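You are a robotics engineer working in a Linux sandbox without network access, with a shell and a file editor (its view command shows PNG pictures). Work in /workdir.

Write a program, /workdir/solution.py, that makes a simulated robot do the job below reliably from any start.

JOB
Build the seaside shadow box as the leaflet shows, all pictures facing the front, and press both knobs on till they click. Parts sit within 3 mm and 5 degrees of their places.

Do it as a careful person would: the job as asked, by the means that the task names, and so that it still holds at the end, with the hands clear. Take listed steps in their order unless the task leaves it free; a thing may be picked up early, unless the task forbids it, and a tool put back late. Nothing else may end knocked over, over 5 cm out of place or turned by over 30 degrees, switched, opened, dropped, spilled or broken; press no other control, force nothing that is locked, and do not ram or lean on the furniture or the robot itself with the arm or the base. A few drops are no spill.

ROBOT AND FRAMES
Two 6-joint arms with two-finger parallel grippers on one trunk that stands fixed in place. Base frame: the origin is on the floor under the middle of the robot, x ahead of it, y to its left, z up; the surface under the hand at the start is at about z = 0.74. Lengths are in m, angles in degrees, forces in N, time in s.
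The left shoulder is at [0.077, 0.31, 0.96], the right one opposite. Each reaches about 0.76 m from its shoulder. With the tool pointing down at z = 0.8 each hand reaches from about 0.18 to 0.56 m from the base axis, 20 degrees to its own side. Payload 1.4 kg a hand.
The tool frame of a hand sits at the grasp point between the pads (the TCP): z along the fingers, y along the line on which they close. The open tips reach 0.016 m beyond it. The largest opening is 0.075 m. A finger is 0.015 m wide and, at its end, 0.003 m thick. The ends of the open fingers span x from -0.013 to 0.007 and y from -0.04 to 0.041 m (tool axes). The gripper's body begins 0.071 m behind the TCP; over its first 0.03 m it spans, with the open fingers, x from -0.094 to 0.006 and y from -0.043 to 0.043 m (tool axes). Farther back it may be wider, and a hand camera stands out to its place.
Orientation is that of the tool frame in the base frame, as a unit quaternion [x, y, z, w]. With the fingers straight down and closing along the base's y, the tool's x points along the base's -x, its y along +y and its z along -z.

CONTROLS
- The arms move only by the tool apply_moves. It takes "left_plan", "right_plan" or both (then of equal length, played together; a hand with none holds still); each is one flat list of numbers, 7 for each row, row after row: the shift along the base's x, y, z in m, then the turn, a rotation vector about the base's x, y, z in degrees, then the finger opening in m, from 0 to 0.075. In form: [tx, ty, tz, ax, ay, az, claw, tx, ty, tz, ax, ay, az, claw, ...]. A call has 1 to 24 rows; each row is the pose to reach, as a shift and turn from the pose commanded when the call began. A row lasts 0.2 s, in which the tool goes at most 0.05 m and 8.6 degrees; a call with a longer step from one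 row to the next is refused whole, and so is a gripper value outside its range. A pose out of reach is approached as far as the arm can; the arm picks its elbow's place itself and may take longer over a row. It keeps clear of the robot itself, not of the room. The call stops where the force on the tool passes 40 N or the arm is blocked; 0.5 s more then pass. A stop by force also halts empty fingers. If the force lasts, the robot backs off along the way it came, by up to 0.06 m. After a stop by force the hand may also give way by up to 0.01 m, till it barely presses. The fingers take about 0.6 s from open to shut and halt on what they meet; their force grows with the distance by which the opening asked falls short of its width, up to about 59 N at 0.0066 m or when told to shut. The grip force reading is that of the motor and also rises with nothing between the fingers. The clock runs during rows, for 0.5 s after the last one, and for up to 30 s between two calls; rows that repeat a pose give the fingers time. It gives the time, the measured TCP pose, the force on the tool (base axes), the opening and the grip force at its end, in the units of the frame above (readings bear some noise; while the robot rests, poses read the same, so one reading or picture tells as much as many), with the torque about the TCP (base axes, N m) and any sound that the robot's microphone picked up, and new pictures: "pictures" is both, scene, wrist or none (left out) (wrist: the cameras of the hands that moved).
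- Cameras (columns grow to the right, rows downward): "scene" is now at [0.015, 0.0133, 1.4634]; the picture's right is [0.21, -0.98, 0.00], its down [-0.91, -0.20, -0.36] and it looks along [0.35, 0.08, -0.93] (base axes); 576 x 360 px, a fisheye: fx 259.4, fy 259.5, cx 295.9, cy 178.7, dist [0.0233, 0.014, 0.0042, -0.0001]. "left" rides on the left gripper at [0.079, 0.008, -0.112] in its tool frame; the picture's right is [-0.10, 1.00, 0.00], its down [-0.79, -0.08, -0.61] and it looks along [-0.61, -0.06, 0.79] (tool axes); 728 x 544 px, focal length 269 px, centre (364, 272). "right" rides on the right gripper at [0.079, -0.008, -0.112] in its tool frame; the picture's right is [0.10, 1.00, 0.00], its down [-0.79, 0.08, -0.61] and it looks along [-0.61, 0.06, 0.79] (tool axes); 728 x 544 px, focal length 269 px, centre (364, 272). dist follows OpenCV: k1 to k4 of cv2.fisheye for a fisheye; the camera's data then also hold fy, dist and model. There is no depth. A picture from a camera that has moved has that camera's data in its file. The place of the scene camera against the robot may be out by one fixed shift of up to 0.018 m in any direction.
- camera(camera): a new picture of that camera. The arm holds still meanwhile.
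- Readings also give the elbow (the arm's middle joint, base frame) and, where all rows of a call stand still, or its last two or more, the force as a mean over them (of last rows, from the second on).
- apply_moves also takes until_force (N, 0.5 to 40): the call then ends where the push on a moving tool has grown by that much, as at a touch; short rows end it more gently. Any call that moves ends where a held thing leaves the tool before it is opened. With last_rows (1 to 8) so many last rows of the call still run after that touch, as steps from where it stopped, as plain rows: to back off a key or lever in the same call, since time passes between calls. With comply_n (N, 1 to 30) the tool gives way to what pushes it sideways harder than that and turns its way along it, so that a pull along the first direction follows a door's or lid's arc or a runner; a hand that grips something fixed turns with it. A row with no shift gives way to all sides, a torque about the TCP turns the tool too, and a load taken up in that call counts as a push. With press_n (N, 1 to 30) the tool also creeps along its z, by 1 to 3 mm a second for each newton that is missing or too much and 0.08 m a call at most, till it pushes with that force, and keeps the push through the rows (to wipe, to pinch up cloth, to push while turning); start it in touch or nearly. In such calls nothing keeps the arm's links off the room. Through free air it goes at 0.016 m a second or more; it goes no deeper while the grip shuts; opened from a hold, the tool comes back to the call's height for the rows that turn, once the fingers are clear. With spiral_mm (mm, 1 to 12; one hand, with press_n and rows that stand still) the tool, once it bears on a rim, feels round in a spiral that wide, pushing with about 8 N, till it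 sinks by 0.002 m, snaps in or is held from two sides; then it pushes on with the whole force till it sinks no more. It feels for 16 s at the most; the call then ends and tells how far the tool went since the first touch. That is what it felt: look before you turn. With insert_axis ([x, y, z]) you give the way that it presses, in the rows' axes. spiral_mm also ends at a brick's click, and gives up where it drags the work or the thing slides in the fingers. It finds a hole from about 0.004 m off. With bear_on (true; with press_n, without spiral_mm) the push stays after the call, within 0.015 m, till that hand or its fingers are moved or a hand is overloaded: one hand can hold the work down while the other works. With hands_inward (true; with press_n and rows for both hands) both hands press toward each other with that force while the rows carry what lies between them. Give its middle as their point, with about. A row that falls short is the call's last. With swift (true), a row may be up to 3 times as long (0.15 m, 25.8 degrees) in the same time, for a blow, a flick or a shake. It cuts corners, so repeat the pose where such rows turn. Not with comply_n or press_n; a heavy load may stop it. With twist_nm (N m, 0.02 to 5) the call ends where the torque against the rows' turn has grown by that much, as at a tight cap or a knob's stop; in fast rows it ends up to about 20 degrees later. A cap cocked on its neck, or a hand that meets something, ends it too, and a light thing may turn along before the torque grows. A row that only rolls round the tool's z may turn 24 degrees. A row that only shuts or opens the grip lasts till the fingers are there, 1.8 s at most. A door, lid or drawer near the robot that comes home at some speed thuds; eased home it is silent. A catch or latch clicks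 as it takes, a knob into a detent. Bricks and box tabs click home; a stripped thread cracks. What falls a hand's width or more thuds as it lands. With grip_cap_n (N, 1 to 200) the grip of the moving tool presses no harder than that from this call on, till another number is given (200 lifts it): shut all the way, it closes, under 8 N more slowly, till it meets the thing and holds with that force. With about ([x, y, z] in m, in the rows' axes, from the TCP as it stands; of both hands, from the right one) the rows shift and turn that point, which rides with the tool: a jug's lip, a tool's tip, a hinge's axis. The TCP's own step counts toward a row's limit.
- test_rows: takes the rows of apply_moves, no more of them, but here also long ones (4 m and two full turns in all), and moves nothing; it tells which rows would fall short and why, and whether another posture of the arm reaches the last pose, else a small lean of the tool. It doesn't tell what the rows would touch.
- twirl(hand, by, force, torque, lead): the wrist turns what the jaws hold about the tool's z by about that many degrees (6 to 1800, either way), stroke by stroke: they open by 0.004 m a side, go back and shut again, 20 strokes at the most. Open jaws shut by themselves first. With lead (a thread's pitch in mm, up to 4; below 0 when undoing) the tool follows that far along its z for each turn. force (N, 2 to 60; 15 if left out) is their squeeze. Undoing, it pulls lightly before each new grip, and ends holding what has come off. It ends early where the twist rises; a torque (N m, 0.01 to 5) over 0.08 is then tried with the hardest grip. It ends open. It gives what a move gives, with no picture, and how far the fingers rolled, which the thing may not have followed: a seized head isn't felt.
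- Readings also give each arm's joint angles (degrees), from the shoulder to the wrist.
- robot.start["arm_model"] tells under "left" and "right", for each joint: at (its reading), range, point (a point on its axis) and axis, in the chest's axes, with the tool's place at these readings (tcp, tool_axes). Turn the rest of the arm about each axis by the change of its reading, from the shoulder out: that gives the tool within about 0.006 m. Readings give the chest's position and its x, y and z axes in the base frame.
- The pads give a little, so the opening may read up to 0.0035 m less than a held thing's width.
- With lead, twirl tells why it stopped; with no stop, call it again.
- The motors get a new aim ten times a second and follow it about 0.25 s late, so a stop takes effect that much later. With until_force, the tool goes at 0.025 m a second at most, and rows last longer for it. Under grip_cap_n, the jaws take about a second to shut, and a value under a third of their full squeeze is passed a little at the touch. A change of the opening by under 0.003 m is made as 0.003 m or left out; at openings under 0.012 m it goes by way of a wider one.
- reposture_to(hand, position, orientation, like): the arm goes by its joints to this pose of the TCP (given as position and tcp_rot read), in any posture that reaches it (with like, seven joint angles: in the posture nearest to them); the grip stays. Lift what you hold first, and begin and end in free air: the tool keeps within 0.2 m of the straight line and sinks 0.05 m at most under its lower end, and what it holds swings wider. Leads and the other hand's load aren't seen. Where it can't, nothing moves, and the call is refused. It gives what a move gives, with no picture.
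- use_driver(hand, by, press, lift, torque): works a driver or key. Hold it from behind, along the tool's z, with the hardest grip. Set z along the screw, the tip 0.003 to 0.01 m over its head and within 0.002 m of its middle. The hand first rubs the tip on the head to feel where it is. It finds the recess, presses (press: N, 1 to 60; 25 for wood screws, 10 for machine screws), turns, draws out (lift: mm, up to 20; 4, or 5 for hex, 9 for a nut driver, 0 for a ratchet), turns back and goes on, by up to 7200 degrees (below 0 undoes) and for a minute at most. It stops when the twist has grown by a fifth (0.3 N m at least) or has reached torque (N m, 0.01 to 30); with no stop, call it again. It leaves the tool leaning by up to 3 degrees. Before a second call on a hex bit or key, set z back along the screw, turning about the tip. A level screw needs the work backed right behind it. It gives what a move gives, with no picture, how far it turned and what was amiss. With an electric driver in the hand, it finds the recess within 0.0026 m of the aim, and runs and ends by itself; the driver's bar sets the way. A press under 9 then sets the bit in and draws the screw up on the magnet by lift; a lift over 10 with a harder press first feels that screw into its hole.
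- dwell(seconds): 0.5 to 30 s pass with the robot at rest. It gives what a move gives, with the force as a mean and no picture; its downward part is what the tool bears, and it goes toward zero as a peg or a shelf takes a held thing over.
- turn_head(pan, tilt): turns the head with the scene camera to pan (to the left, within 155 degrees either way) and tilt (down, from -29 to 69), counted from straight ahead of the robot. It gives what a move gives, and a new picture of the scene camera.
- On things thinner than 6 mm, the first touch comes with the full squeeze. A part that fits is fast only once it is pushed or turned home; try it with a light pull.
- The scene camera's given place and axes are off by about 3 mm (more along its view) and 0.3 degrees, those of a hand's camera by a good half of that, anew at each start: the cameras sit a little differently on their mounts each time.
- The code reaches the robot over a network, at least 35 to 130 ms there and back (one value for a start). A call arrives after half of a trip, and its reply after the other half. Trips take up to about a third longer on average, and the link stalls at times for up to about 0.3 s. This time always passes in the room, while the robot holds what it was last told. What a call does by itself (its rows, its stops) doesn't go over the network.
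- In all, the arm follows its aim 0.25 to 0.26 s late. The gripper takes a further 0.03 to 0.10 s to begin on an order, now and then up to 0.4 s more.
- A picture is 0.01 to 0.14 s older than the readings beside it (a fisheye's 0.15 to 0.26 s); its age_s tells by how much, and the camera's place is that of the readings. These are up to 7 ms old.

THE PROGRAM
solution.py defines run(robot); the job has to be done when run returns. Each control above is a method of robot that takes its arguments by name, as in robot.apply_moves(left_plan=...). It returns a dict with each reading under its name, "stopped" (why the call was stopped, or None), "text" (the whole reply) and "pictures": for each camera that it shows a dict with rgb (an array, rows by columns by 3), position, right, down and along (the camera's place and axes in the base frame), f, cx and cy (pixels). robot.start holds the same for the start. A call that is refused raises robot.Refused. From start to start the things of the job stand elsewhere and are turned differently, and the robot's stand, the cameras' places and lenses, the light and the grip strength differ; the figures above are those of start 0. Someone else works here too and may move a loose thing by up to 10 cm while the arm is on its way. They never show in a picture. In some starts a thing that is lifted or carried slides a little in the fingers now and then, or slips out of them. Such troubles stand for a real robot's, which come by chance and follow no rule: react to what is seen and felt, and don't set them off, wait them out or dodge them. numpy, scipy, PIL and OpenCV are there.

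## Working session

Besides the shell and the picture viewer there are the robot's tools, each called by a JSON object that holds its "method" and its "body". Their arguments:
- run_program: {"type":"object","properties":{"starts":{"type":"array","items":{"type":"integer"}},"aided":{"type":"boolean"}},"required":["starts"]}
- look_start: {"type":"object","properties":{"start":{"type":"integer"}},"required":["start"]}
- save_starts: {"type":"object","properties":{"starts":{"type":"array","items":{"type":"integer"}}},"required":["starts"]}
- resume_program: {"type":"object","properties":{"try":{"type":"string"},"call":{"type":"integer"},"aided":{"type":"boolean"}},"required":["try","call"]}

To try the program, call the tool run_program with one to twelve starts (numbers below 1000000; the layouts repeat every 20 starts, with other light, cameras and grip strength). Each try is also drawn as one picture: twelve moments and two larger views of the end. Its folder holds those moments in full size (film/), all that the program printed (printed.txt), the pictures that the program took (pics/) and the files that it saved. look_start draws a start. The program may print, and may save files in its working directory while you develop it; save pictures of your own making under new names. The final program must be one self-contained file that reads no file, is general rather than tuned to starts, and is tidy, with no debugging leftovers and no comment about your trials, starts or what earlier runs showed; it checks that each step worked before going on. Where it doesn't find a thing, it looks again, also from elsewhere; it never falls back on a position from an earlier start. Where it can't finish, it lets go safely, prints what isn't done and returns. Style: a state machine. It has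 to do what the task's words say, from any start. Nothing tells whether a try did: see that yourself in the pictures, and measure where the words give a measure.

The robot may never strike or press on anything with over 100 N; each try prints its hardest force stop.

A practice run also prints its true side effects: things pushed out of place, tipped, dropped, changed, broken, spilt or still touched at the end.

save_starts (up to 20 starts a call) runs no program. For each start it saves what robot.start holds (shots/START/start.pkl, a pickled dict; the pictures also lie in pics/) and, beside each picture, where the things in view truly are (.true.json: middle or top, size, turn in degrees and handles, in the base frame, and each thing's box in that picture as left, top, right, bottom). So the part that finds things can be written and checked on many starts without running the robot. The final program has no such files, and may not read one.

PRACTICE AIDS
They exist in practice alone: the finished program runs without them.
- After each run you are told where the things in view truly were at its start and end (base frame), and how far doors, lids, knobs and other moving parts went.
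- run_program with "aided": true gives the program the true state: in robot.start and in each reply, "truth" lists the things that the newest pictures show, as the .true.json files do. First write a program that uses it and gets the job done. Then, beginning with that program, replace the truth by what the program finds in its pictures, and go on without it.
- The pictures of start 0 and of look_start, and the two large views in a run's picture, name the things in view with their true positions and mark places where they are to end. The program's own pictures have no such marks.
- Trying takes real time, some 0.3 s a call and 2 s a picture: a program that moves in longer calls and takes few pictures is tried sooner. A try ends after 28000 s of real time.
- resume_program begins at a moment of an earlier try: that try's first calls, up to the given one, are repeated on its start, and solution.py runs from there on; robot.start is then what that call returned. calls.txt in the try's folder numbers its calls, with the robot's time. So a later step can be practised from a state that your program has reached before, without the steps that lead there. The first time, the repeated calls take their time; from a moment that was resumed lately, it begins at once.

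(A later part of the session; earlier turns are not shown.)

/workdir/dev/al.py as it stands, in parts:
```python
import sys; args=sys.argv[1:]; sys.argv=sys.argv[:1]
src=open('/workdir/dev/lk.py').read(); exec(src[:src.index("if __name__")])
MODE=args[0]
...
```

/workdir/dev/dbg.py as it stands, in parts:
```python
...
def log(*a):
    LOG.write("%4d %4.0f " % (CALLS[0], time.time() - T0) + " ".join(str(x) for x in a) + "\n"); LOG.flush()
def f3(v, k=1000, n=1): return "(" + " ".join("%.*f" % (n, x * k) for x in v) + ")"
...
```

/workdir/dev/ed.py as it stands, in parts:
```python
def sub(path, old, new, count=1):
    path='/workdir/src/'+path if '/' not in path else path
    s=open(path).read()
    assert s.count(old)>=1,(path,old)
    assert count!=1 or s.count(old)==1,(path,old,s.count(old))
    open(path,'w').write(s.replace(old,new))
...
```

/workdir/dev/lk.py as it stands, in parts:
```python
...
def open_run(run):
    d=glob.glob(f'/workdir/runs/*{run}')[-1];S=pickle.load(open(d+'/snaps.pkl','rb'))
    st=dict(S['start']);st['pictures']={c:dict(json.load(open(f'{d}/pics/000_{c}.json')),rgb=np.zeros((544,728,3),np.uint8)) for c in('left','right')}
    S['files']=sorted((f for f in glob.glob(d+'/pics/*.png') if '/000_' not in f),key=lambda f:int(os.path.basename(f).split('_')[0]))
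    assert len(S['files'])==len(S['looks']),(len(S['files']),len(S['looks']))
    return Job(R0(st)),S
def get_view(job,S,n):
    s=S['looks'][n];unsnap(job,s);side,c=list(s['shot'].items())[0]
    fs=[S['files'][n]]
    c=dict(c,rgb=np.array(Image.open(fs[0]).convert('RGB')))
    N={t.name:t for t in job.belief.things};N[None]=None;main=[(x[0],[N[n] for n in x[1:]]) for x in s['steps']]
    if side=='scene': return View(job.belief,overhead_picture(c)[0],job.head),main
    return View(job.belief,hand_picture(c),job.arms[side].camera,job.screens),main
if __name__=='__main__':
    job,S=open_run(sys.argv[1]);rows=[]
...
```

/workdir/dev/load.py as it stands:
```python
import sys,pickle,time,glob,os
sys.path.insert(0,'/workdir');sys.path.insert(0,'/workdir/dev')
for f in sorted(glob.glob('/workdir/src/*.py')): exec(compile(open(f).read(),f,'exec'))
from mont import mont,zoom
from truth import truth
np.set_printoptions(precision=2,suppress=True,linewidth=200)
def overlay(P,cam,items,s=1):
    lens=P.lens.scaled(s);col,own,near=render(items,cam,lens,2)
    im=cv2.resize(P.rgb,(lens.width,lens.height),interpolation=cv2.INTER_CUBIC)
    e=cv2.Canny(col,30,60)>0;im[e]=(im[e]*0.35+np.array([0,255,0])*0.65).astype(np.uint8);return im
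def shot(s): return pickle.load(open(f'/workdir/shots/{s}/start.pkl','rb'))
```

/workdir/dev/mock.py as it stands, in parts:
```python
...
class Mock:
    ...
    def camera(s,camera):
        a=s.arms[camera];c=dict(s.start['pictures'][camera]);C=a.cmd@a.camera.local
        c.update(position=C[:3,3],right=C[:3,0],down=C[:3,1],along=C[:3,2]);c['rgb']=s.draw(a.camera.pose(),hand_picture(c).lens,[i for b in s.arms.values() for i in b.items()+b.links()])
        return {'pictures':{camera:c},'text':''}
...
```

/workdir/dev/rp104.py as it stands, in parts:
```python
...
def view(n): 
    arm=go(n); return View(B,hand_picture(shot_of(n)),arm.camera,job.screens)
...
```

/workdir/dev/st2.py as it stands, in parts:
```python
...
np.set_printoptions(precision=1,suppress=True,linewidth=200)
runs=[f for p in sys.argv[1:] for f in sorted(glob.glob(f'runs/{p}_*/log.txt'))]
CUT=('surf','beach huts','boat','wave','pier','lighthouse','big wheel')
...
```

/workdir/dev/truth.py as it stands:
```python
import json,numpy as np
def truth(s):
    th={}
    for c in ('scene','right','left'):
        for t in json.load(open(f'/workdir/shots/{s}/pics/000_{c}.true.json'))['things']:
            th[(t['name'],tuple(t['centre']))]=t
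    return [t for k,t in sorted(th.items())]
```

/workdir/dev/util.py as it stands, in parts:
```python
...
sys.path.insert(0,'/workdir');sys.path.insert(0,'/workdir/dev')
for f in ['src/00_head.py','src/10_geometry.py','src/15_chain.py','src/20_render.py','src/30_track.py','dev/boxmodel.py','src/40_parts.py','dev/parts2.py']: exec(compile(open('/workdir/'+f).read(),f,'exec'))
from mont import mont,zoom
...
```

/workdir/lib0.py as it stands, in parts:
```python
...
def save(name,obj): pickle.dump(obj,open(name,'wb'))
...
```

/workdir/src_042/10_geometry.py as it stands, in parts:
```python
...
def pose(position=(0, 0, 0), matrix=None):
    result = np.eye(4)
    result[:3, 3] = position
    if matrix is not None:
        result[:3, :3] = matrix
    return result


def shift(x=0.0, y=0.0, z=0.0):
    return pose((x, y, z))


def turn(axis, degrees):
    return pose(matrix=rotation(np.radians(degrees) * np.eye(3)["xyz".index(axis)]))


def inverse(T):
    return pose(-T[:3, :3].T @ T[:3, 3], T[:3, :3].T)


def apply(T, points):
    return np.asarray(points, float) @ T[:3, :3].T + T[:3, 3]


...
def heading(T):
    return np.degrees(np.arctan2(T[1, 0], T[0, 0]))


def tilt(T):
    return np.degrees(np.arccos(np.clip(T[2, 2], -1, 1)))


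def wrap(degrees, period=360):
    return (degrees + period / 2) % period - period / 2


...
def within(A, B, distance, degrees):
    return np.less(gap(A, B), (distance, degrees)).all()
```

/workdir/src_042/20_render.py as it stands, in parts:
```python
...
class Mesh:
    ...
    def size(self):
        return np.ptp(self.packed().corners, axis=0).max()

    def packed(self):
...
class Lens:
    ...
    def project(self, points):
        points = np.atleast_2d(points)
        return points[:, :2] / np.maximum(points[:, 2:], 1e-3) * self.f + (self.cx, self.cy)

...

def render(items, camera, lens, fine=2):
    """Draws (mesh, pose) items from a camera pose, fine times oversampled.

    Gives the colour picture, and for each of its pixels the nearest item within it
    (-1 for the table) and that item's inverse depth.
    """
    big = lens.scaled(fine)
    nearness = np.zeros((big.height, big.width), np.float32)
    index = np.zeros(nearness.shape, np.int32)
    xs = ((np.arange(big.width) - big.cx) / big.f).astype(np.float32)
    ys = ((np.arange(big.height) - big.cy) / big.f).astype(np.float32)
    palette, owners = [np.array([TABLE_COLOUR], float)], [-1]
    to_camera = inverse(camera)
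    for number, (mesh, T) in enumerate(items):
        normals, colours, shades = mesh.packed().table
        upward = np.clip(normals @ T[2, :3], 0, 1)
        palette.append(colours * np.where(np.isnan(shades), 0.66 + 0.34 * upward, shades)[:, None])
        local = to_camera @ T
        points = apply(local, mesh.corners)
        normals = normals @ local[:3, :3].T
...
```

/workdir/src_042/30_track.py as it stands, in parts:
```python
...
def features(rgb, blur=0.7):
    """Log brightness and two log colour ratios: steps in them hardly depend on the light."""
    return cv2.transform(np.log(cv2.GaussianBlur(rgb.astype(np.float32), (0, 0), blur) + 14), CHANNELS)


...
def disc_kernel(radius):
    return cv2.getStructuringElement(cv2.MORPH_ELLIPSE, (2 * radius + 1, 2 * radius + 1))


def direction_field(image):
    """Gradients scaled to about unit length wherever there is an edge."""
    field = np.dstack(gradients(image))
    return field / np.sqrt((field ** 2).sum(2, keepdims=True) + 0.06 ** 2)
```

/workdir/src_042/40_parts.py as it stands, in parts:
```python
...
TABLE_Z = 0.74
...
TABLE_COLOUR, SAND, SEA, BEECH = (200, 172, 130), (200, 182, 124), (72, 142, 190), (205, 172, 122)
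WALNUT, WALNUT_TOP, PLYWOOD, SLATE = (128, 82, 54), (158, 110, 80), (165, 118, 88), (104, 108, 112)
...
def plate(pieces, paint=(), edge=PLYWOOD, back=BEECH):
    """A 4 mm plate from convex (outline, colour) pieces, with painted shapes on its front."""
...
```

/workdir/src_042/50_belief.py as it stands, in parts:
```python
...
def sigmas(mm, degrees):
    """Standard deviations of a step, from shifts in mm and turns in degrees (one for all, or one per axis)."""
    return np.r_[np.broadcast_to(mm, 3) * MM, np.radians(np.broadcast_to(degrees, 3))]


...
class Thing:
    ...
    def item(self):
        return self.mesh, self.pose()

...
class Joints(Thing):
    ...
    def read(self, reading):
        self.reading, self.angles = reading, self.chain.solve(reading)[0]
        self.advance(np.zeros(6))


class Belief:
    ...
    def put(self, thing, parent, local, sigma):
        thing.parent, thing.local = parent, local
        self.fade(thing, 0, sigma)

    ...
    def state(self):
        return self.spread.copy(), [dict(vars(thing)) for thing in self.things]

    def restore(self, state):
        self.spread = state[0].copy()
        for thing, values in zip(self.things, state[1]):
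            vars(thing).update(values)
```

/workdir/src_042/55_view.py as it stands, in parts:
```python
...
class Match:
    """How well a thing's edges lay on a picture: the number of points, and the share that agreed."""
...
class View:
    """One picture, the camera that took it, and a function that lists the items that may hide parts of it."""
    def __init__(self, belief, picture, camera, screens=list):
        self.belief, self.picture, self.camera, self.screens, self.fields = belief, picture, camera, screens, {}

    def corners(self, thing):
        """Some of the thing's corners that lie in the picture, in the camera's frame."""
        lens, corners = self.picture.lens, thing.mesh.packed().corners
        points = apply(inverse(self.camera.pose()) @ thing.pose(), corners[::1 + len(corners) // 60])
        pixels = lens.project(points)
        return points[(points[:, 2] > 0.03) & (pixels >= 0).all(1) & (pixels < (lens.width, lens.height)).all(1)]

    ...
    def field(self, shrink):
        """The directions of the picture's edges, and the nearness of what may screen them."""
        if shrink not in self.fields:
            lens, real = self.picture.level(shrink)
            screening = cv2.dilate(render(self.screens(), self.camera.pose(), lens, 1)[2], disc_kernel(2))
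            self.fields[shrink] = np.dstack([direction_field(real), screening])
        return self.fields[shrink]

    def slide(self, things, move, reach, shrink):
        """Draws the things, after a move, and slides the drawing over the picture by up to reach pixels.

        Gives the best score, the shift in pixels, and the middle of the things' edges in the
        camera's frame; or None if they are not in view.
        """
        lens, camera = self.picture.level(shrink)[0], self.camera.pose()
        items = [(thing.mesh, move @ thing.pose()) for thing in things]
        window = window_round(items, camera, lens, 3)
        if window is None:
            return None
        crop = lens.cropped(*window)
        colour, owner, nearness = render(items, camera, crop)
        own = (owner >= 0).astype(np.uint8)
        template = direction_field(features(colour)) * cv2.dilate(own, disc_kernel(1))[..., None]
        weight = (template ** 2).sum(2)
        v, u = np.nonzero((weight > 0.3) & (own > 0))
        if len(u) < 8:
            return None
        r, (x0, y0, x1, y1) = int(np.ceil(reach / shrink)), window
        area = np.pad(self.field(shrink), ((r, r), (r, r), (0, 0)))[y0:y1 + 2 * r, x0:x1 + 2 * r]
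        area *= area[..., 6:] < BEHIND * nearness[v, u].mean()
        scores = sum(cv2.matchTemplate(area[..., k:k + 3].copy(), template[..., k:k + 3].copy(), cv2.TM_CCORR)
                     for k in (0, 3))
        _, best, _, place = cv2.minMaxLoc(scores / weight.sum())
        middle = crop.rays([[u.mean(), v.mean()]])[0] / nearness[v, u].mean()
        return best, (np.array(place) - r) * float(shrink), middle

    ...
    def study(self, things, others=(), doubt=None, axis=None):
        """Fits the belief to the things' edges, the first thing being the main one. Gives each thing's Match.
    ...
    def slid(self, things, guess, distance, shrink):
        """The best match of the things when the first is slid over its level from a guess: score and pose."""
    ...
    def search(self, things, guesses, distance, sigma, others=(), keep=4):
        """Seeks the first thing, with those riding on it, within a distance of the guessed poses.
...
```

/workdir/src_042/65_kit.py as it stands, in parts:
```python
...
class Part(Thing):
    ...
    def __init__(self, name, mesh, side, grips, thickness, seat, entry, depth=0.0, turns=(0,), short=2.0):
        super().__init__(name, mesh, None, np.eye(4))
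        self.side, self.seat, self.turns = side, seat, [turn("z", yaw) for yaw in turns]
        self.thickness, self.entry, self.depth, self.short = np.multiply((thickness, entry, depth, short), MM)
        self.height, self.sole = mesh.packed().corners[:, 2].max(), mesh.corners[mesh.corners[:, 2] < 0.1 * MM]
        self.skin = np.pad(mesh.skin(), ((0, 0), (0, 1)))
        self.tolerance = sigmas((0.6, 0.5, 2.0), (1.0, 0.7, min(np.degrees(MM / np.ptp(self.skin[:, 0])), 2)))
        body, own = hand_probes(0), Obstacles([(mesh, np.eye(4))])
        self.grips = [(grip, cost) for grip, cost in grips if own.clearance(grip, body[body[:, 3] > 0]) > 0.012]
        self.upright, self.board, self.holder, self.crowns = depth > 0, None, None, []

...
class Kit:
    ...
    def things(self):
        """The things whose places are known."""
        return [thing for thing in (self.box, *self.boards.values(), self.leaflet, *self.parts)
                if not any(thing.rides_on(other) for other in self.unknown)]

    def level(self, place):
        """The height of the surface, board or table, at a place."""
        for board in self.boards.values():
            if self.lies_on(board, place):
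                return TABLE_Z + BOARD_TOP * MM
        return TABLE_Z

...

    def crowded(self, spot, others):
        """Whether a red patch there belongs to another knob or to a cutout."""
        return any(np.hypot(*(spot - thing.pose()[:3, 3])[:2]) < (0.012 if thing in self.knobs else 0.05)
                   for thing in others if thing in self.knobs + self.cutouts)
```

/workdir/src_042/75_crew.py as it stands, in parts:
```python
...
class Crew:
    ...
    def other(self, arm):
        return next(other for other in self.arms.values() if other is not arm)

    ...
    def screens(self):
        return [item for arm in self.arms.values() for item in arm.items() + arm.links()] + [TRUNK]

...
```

```bash
cd /workdir && cat > dev/falls.py <<'E'
exec(open('/workdir/dev/lk.py').read().split("if __name__")[0])
import re
tiles=[]
for d in sorted(glob.glob('runs/%s_start*'%sys.argv[1])):
    job,S=open_run(d.split('/')[1]); t=None
    for l in open(d+'/log.txt'):
        if ' FELL ' in l: t=eval(l[l.index('{'):]) if '{' in l else None
        m=re.search(r'SHOT (.*) (\d+)$',l)
        if m:
            v,_=get_view(job,S,int(m[2])); p=v.picture.lens.project(apply(inverse(v.camera.pose()),t['centre']))[0].astype(int)
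            im=np.pad(v.picture.rgb,((200,200),(200,200),(0,0)))[p[1]+200-85:p[1]+200+85,p[0]+200-95:p[0]+200+95].copy()
            cv2.putText(im,'%s %s#%s t%d'%(d[-3:],m[1][:7],m[2],t['tilt']),(2,12),0,0.42,(255,255,0),1)
            tiles.append(im)
tiles+= [np.zeros_like(tiles[0])]*(-len(tiles)%8)
Image.fromarray(np.vstack([np.hstack(tiles[i:i+8]) for i in range(0,len(tiles),8)])).save('v/a.png');print(len(tiles))
E
python3 dev/falls.py 043
```

```text
64
```

View /workdir/v/a.png

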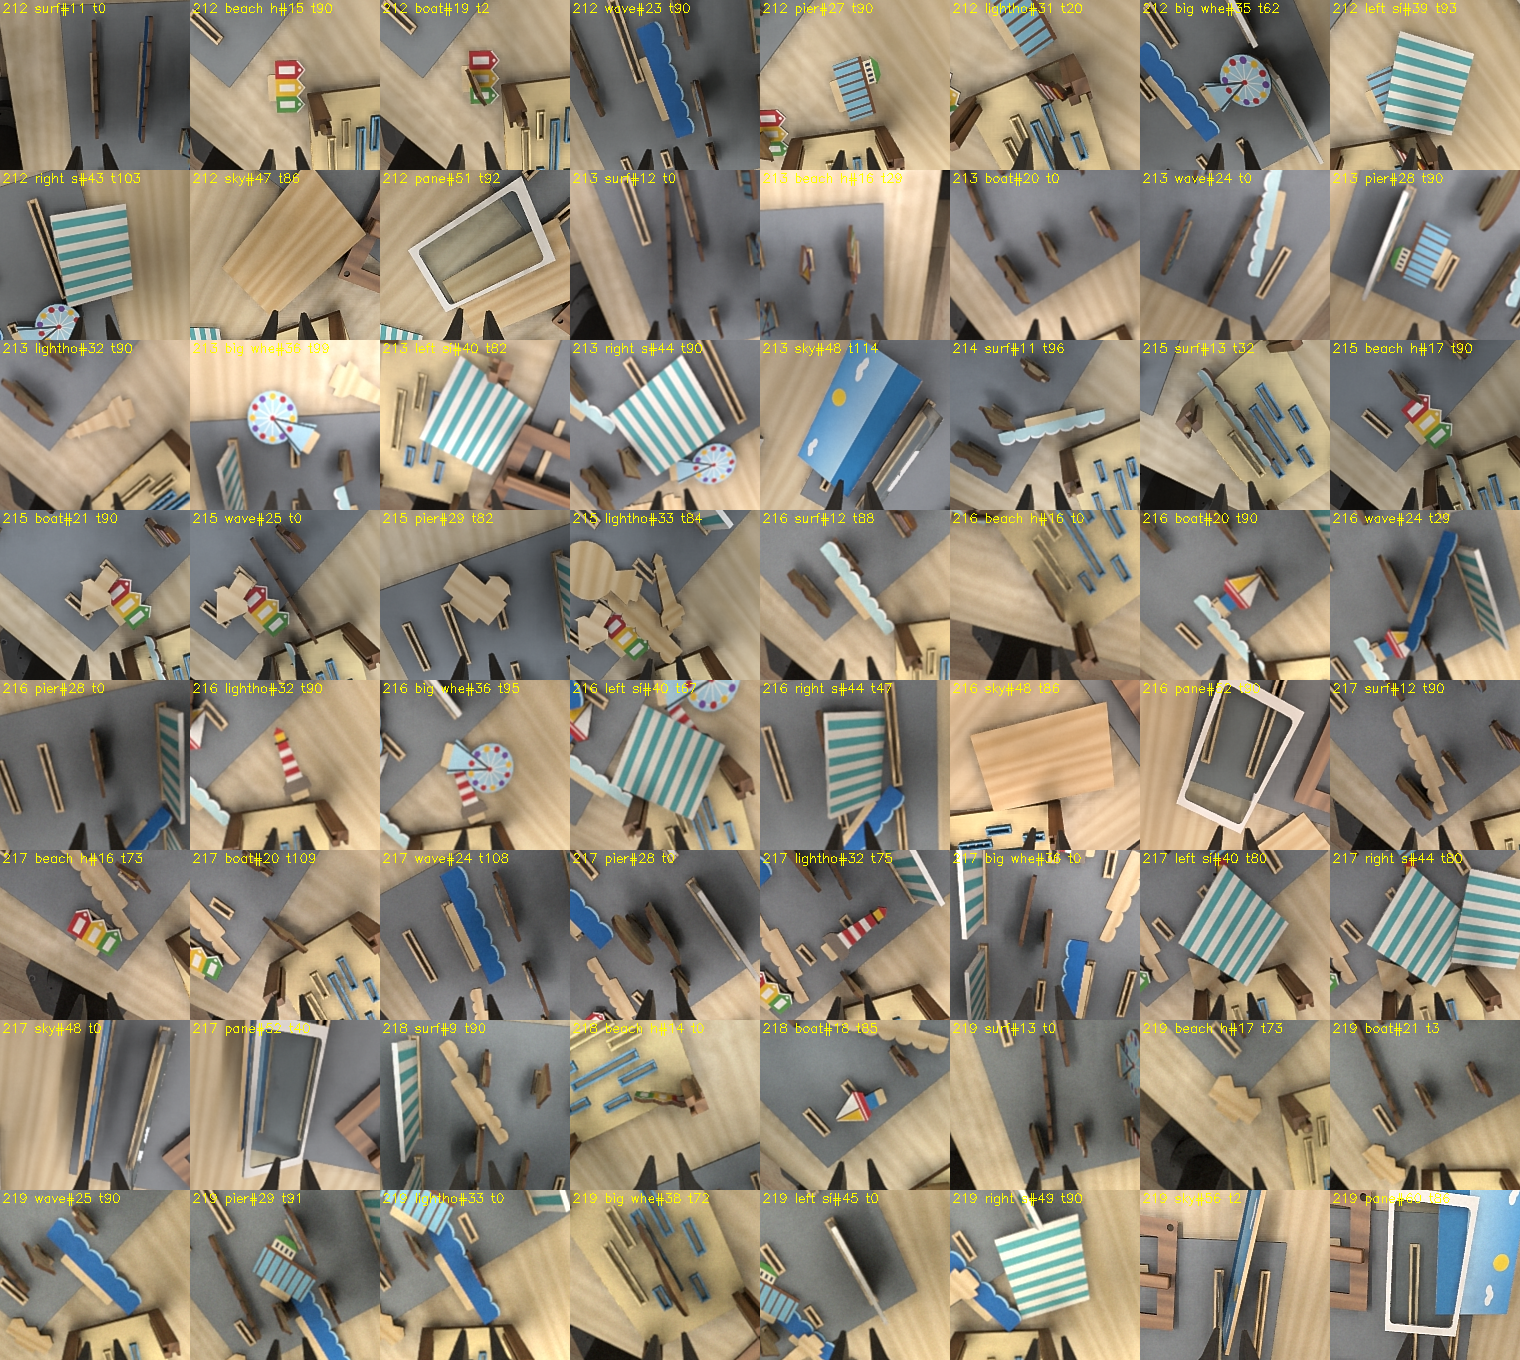

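```bash
cd /workdir && cat dev/load.py; nproc; cat > dev/fs.py <<'E'
exec(open('/workdir/dev/lk.py').read().split("if __name__")[0])
import re, time, multiprocessing as mp
def cases(batch):
    out=[]
    for d in sorted(glob.glob('runs/%s_start*'%batch)):
        t=None
        for l in open(d+'/log.txt'):
            if ' FELL ' in l: t=eval(l[l.index('{'):]) if '{' in l else None
            m=re.search(r'SHOT (.*) (\d+)$',l)
            if m: out.append((d.split('/')[1],m[1],int(m[2]),t))
    return out
def tile(v,p,T,text):
    k=1.0;o=overlay(v.picture,v.camera.pose(),[(p.mesh,T)],1) if T is not None else v.picture.rgb
    return o,text
def centre(p):
    k=p.mesh.packed().corners;return apply(p.pose(),(k.min(0)+k.max(0))/2)
def one(c):
    run,name,n,t=c;job,S=open_run(run);v,main=get_view(job,S,n)
    for f,a in main: getattr(job,f)(v,*a)
    p=next(x for x in job.kit.parts if x.name==name)
    st=[x for x in S['looks'][n]['truth'] if x['name']==t['name']]
    t0=time.time();drop=p.pose();p.dropped=drop
    m=job.kit.rummage(v,p)
    e=min((centre(p)-x['centre'] for x in st),key=np.linalg.norm) if st else np.ones(3);tt=min(st,key=lambda x:np.linalg.norm(centre(p)-x['centre'])) if st else t
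    line='%s %-16s #%d drop off %3.0f  %3d:%.2f merit %.2f err %s tilt %.0f/%d yaw %.0f %.0fs'%(run[-3:],name,n,1000*np.hypot(*(drop[:2,3]-tt['centre'][:2])),m.count,m.share,getattr(m,'merit',0),f3(e,1000,0),tilt(p.pose()),tt['tilt'],wrap(heading(p.pose())-tt['yaw']),time.time()-t0)
    px=v.picture.lens.project(apply(inverse(v.camera.pose()),t['centre']))[0].astype(int)
    o=overlay(v.picture,v.camera.pose(),[p.item()],1) if m.seen else v.picture.rgb
    im=np.pad(o,((200,200),(200,200),(0,0)))[px[1]+200-85:px[1]+200+85,px[0]+200-95:px[0]+200+95].copy()
    cv2.putText(im,'%s %s#%s t%d'%(run[-3:],name[:7],n,tt['tilt']),(2,12),0,0.42,(255,255,0),1)
    return line,im,m.seen and np.linalg.norm(e[:2])<0.008 and abs(tilt(p.pose())-tt['tilt'])<20
if __name__=='__main__':
    cs=cases(sys.argv[1]);cv2.setNumThreads(1)
    if len(sys.argv)>2: cs=[c for c in cs if '%s#%d'%(c[0][-3:],c[2]) in sys.argv[2].split(',')]
    with mp.Pool(os.cpu_count()) as P: R=P.map(one,cs,1)
    for l,_,ok in R: print('  ' if ok else 'XX',l)
    print(sum(r[2] for r in R),len(R))
    tiles=[r[1] for r in R];tiles+=[np.zeros_like(tiles[0])]*(-len(tiles)%8)
    Image.fromarray(np.vstack([np.hstack(tiles[i:i+8]) for i in range(0,len(tiles),8)])).save('v/a.png')
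E
```

```text
import sys,pickle,time,glob,os
sys.path.insert(0,'/workdir');sys.path.insert(0,'/workdir/dev')
for f in sorted(glob.glob('/workdir/src/*.py')): exec(compile(open(f).read(),f,'exec'))
from mont import mont,zoom
from truth import truth
np.set_printoptions(precision=2,suppress=True,linewidth=200)
def overlay(P,cam,items,s=1):
    lens=P.lens.scaled(s);col,own,near=render(items,cam,lens,2)
    im=cv2.resize(P.rgb,(lens.width,lens.height),interpolation=cv2.INTER_CUBIC)
    e=cv2.Canny(col,30,60)>0;im[e]=(im[e]*0.35+np.array([0,255,0])*0.65).astype(np.uint8);return im
def shot(s): return pickle.load(open(f'/workdir/shots/{s}/start.pkl','rb'))
2
```

```bash
cd /workdir && python3 - <<'E'
exec(open('/workdir/dev/ed.py').read())
sub('src/20_render.py','def render(items, camera, lens, fine=2):','def render(items, camera, lens, fine=2, ground=None):')
sub('src/20_render.py','np.array([TABLE_COLOUR], float)','np.array([ground or TABLE_COLOUR], float)')
sub('src/55_view.py','''screens, {}

''','''screens, {}
        self.explained, self.ground = [], None

''')
sub('src/55_view.py','''        """The directions of the picture's edges, and the nearness of what may screen them."""''','''        """The directions of the picture's edges, damped where they are explained, and the nearness of the screens."""''')
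sub('src/55_view.py','''            self.fields[shrink] = np.dstack([direction_field(real), screening])''','''            drawn = direction_field(features(render(self.explained, self.camera.pose(), lens, 1)[0]))
            damping = 1 - 0.85 * cv2.dilate(np.linalg.norm(drawn, axis=2), disc_kernel(1))
            self.fields[shrink] = np.dstack([direction_field(real) * damping[..., None], screening])''')
sub('src/55_view.py','render(items, camera, crop)\n','render(items, camera, crop, ground=self.ground)\n')
sub('src/65_kit.py','''    def crowded(''','''    def rummage(self, view, plate):
        """Searches a picture for a plate that has fallen, and may stand, lean or lie. Gives its Match."""
        others, middle = self.things(), apply(plate.dropped, plate.middle)
        novel = View(self.belief, view.picture, view.camera, view.screens)
        novel.explained = [other.item() for other in others]
        step, ranked = 0.9 / plate.mesh.size(), []
        stances = [(yaw, lean) for yaw in np.arange(0, 360, step) for lean in (-90, 90)]
        stances += [(yaw, lean) for yaw in np.arange(-28, 29, step) for lean in (0, 25, -25, 50, -50, 70, -70)]

        def resting(T, place):
            z = self.level(place) - apply(T, plate.mesh.corners)[:, 2].min()
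            return shift(*(place - apply(T, plate.middle))[:2], z) @ T

        def scored(guess, distance, shrink):
            novel.ground = SLATE if self.level(apply(guess, plate.middle)) > TABLE_Z else None
            return novel.slid([plate], guess, distance, shrink)

        for x, y, (yaw, lean) in itertools.product((-0.06, 0, 0.06), (-0.06, 0, 0.06), stances):
            guess = resting(turn("z", heading(plate.dropped) + yaw) @ turn("x", lean), middle + (x, y, 0))
            ranked.append(scored(guess, 0.04, 2))
        ranked.sort(key=lambda pair: -pair[0])
        ranked = sorted((scored(guess, 0.008, 1) for _, guess in ranked[:60]), key=lambda pair: -pair[0])
        before, tried = self.belief.state(), []
        best = 0, Match(), before
        for _, guess in ranked:
            if len(tried) < 8 and not any(within(guess, other, 0.01, 8) for other in tried):
                tried.append(guess)
                self.belief.restore(before)
                self.belief.put(plate, None, guess, sigmas(8, 12))
                for _ in range(2):
                    guess = plate.pose()
                    self.belief.restore(before)
                    self.belief.put(plate, None, guess, sigmas(8, 12))
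                    match = view.study([plate], others, 3)[plate]
                merit = scored(plate.pose(), 0.001, 1)[0] * match.share * match.seen * np.sqrt(match.count)
                match.merit = merit
                best = max(best, (merit, match, self.belief.state()), key=by_first)
        self.belief.restore(best[2])
        return best[1]

    def crowded(''')
sub('src/65_kit.py','''        self.skin = np.pad''','''        self.middle = (mesh.corners.min(0) + mesh.corners.max(0)) / 2
        self.skin = np.pad''')
E
time OMP_NUM_THREADS=1 timeout 570 python3 dev/fs.py 043
```

```text
XX 212 surf             #11 drop off  18    0:0.00 merit 0.00 err (8 -17 60) tilt 1/0 yaw -2 9s
   212 beach huts       #15 drop off  36  423:0.97 merit 17.44 err (-1 -2 0) tilt 89/90 yaw 0 3s
   212 boat             #19 drop off  36  101:0.73 merit 5.14 err (-2 -3 -4) tilt 4/2 yaw -0 3s
   212 wave             #23 drop off  33  411:0.96 merit 16.99 err (-1 -2 1) tilt 96/90 yaw 0 9s
   212 pier             #27 drop off  51  500:0.96 merit 17.50 err (-1 -2 0) tilt 89/90 yaw 0 4s
XX 212 lighthouse       #31 drop off  50  105:0.67 merit 5.22 err (41 24 -16) tilt 2/20 yaw -7 5s
   212 big wheel        #35 drop off  44  500:0.92 merit 14.51 err (-2 -2 0) tilt 62/62 yaw -0 5s
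   212 left side panel  #39 drop off  83  500:0.97 merit 21.25 err (-1 -2 -0) tilt 86/93 yaw -180 6s
XX 212 right side panel #43 drop off  74  500:1.00 merit 19.81 err (-2 -3 -1) tilt 76/103 yaw 0 6s
XX 212 sky              #47 drop off  13  475:0.49 merit 4.69 err (-12 -1 21) tilt 47/86 yaw 6 8s
   212 pane             #51 drop off  77  500:0.99 merit 15.50 err (-2 -3 -2) tilt 93/92 yaw 0 11s
   213 surf             #12 drop off  30  245:1.00 merit 11.65 err (4 2 -1) tilt 4/0 yaw 0 9s
XX 213 beach huts       #16 drop off   6  180:0.64 merit 4.40 err (-95 27 -15) tilt 6/29 yaw -7 3s
XX 213 boat             #20 drop off   5  127:0.82 merit 5.91 err (-33 80 8) tilt 14/0 yaw -16 3s
   213 wave             #24 drop off   6  253:0.78 merit 3.69 err (3 0 5) tilt 6/0 yaw 0 9s
   213 pier             #28 drop off  30  500:0.98 merit 16.67 err (4 2 2) tilt 93/90 yaw 1 4s
   213 lighthouse       #32 drop off  52  124:0.92 merit 5.63 err (4 3 -3) tilt 93/90 yaw 1 4s
   213 big wheel        #36 drop off  36  500:0.98 merit 17.04 err (3 2 3) tilt 101/99 yaw 0 5s
   213 left side panel  #40 drop off  82  500:1.00 merit 16.55 err (5 2 1) tilt 82/82 yaw -180 6s
   213 right side panel #44 drop off  92  500:0.99 merit 21.01 err (4 3 2) tilt 89/90 yaw -180 6s
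XX 213 sky              #48 drop off  64  500:0.79 merit 5.98 err (-42 8 16) tilt 3/114 yaw 0 8s
   214 surf             #11 drop off  57  392:0.95 merit 13.20 err (1 -3 0) tilt 85/96 yaw 0 8s
   215 surf             #13 drop off  10  500:1.00 merit 13.99 err (1 1 -0) tilt 34/32 yaw -0 8s
   215 beach huts       #17 drop off  38  500:0.98 merit 16.92 err (2 2 1) tilt 91/90 yaw 0 3s
   215 boat             #21 drop off  31  135:0.78 merit 3.71 err (1 2 1) tilt 76/90 yaw -2 3s
   215 wave             #25 drop off  31  317:0.99 merit 9.98 err (1 0 2) tilt 1/0 yaw -0 9s
   215 pier             #29 drop off 108  272:0.98 merit 12.13 err (2 2 4) tilt 84/82 yaw 0 4s
XX 215 lighthouse       #33 drop off 115  108:0.79 merit 3.48 err (-26 -45 25) tilt 7/84 yaw 102 4s
XX 216 surf             #12 drop off  44  341:0.80 merit 7.45 err (1 -17 8) tilt 94/88 yaw -1 9s
   216 beach huts       #16 drop off  66  146:0.99 merit 5.86 err (-3 -4 -15) tilt 4/0 yaw 0 3s
   216 boat             #20 drop off  29  299:0.97 merit 12.04 err (1 -2 -3) tilt 86/90 yaw 0 3s
   216 wave             #24 drop off  89  459:0.77 merit 11.53 err (2 -1 -1) tilt 31/29 yaw -0 9s
XX 216 pier             #28 drop off   3  219:0.60 merit 3.79 err (42 -78 2) tilt 30/0 yaw -46 4s
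   216 lighthouse       #32 drop off 108  286:0.88 merit 12.08 err (3 -2 -4) tilt 91/90 yaw -0 4s
   216 big wheel        #36 drop off  75  500:0.98 merit 17.74 err (2 -0 4) tilt 95/95 yaw -0 5s
   216 left side panel  #40 drop off   8  500:0.99 merit 19.21 err (3 -1 -0) tilt 66/67 yaw -180 6s
   216 right side panel #44 drop off  11  500:0.98 merit 19.20 err (2 -1 0) tilt 47/47 yaw -0 6s
XX 216 sky              #48 drop off  46  364:0.69 merit 7.08 err (46 -23 31) tilt 1/86 yaw 0 7s
   216 pane             #52 drop off  64  500:0.99 merit 14.60 err (3 -2 0) tilt 89/90 yaw 180 9s
   217 surf             #12 drop off  47  283:0.95 merit 12.83 err (-0 3 8) tilt 83/90 yaw -0 8s
   217 beach huts       #16 drop off  13  493:0.95 merit 13.77 err (-1 2 0) tilt 73/73 yaw 1 3s
XX 217 boat             #20 drop off  87  134:0.71 merit 4.10 err (1 11 4) tilt 5/109 yaw 173 3s
XX 217 wave             #24 drop off  20  350:0.94 merit 12.34 err (-1 3 -6) tilt 83/108 yaw 0 9s
   217 pier             #28 drop off  38  236:0.78 merit 7.81 err (-0 3 -1) tilt 1/0 yaw 0 4s
   217 lighthouse       #32 drop off  41  400:0.91 merit 12.43 err (0 3 1) tilt 75/75 yaw -0 5s
XX 217 big wheel        #36 drop off  16  143:0.98 merit 9.76 err (19 -25 18) tilt 2/0 yaw -8 5s
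   217 left side panel  #40 drop off  27  500:1.00 merit 19.71 err (0 3 1) tilt 80/80 yaw -179 7s
   217 right side panel #44 drop off  75  500:0.97 merit 20.06 err (0 2 -0) tilt 98/97 yaw 0 6s
   217 sky              #48 drop off  20  500:0.97 merit 5.97 err (1 2 18) tilt 0/0 yaw -0 9s
XX 217 pane             #52 drop off  48  500:0.53 merit 3.47 err (26 16 12) tilt 5/40 yaw 0 11s
   218 surf             #9 drop off  43  323:1.00 merit 14.73 err (-0 -6 6) tilt 84/90 yaw -0 10s
   218 beach huts       #14 drop off  18  208:0.99 merit 9.74 err (1 -5 -2) tilt 0/0 yaw 1 4s
   218 boat             #18 drop off 101  324:0.84 merit 8.36 err (1 -4 3) tilt 81/85 yaw 0 4s
   219 surf             #13 drop off  29  244:0.90 merit 9.54 err (2 5 9) tilt 11/0 yaw -0 9s
   219 beach huts       #17 drop off  87  129:0.80 merit 6.07 err (1 5 -3) tilt 78/73 yaw -1 4s
XX 219 boat             #21 drop off   4   96:0.75 merit 4.99 err (-27 36 5) tilt 10/3 yaw -8 4s
   219 wave             #25 drop off  30  500:0.76 merit 14.41 err (3 4 -2) tilt 83/90 yaw 0 8s
   219 pier             #29 drop off  43  500:0.94 merit 16.50 err (3 4 2) tilt 92/91 yaw -0 4s
   219 lighthouse       #33 drop off  37   88:0.93 merit 5.67 err (3 3 -2) tilt 1/0 yaw 1 4s
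XX 219 big wheel        #38 drop off  14  169:0.53 merit 2.70 err (-91 68 -0) tilt 28/72 yaw 27 5s
XX 219 left side panel  #45 drop off   5  265:0.44 merit 0.82 err (0 22 8) tilt 4/0 yaw 2 6s
   219 right side panel #49 drop off  40  500:0.98 merit 19.98 err (2 4 1) tilt 90/90 yaw 180 6s
   219 sky              #56 drop off  32  500:0.99 merit 15.28 err (2 3 -0) tilt 2/2 yaw -0 8s
   219 pane             #60 drop off  55  500:0.74 merit 10.55 err (2 4 -0) tilt 95/86 yaw 1 11s
46 64
real	3m29.894s
user	6m46.647s
sys	0m1.249s
```

View /workdir/v/a.png

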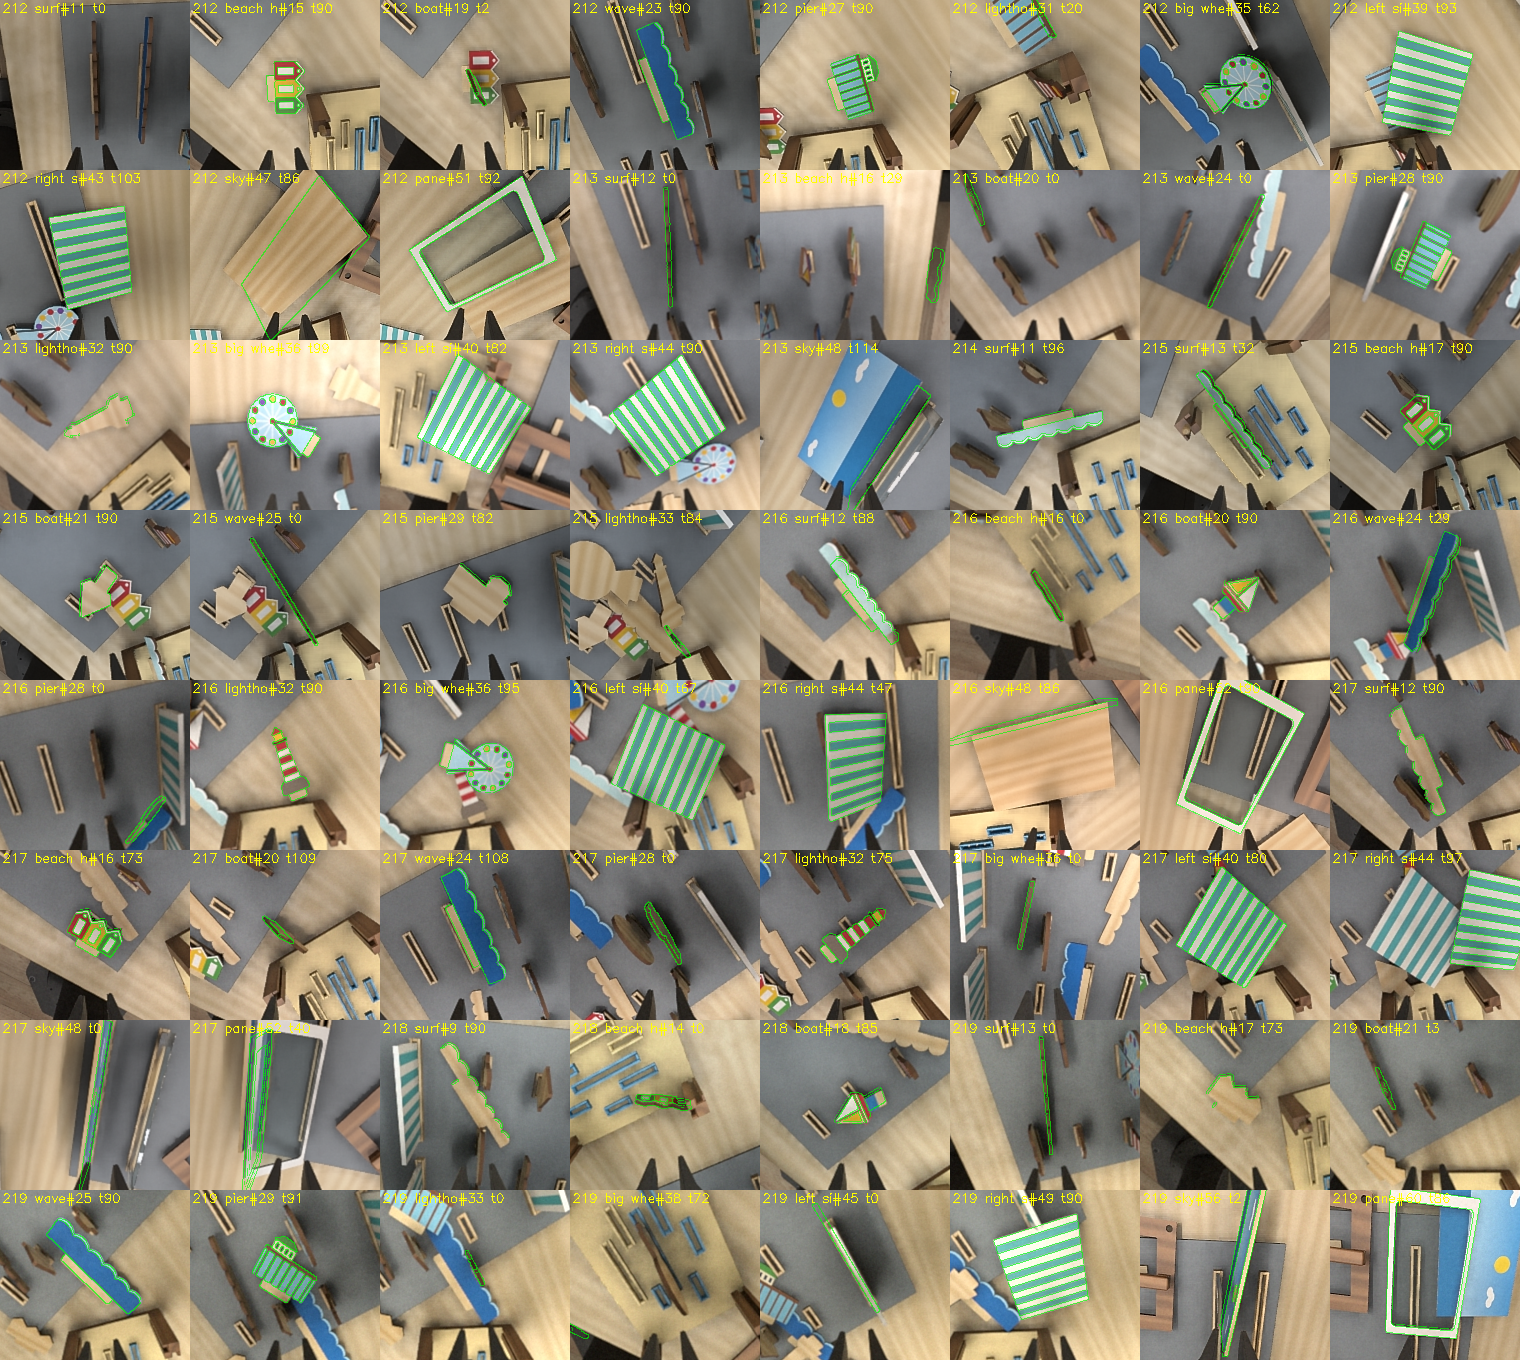

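```bash
cd /workdir && cat > /tmp/c.py <<'E'
exec(open('/workdir/dev/fs.py').read().split("if __name__=='__main__':\n    cs")[0])
for c in cases('043'):
    if '%s#%d'%(c[0][-3:],c[2]) in '212#47 216#48 213#32 219#17 215#29 218#9 217#12'.split():
        job,S=open_run(c[0]);v,_=get_view(job,S,c[2]);px=v.picture.lens.project(apply(inverse(v.camera.pose()),c[3]['centre']))[0].astype(int)
        rgb=v.picture.rgb;p=rgb[px[1]-3:px[1]+4,px[0]-3:px[0]+4].reshape(-1,3).mean(0)
        w=rgb[max(px[1]-130,0):px[1]+130,max(px[0]-130,0):px[0]+130].reshape(-1,3).astype(float);t=np.median(w[(w[:,0]>w[:,2]*1.2)&(w[:,0]>140)&(w[:,1]>0.82*w[:,0])],0)
        print(c[0],c[1],p,t,p/t)
print(job.arms['left'].chain.limits)
E
python3 /tmp/c.py
```

```text
043_start212 sky [181.61 151.27 108.14] [188. 166. 132.] [0.97 0.91 0.82]
043_start213 lighthouse [220.49 187.61 151.51] [198. 175. 145.] [1.11 1.07 1.04]
043_start215 pier [174.43 156.1  127.67] [167. 153. 129.] [1.04 1.02 0.99]
043_start216 sky [225.04 181.88 136.  ] [224. 190. 150.] [1.   0.96 0.91]
043_start217 surf [173.24 145.63 113.24] [180. 157. 129.] [0.96 0.93 0.88]
043_start218 surf [202.94 176.55 134.49] [203. 183. 148.] [1.   0.96 0.91]
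043_start219 beach huts [191.41 159.63 111.92] [197. 175. 134.] [0.97 0.91 0.84]
[[-148.  173.]
 [ -88.  118.]
 [   2.  175.]
 [ -88.   88.]
 [   2.  178.]
 [-118.  118.]]
```

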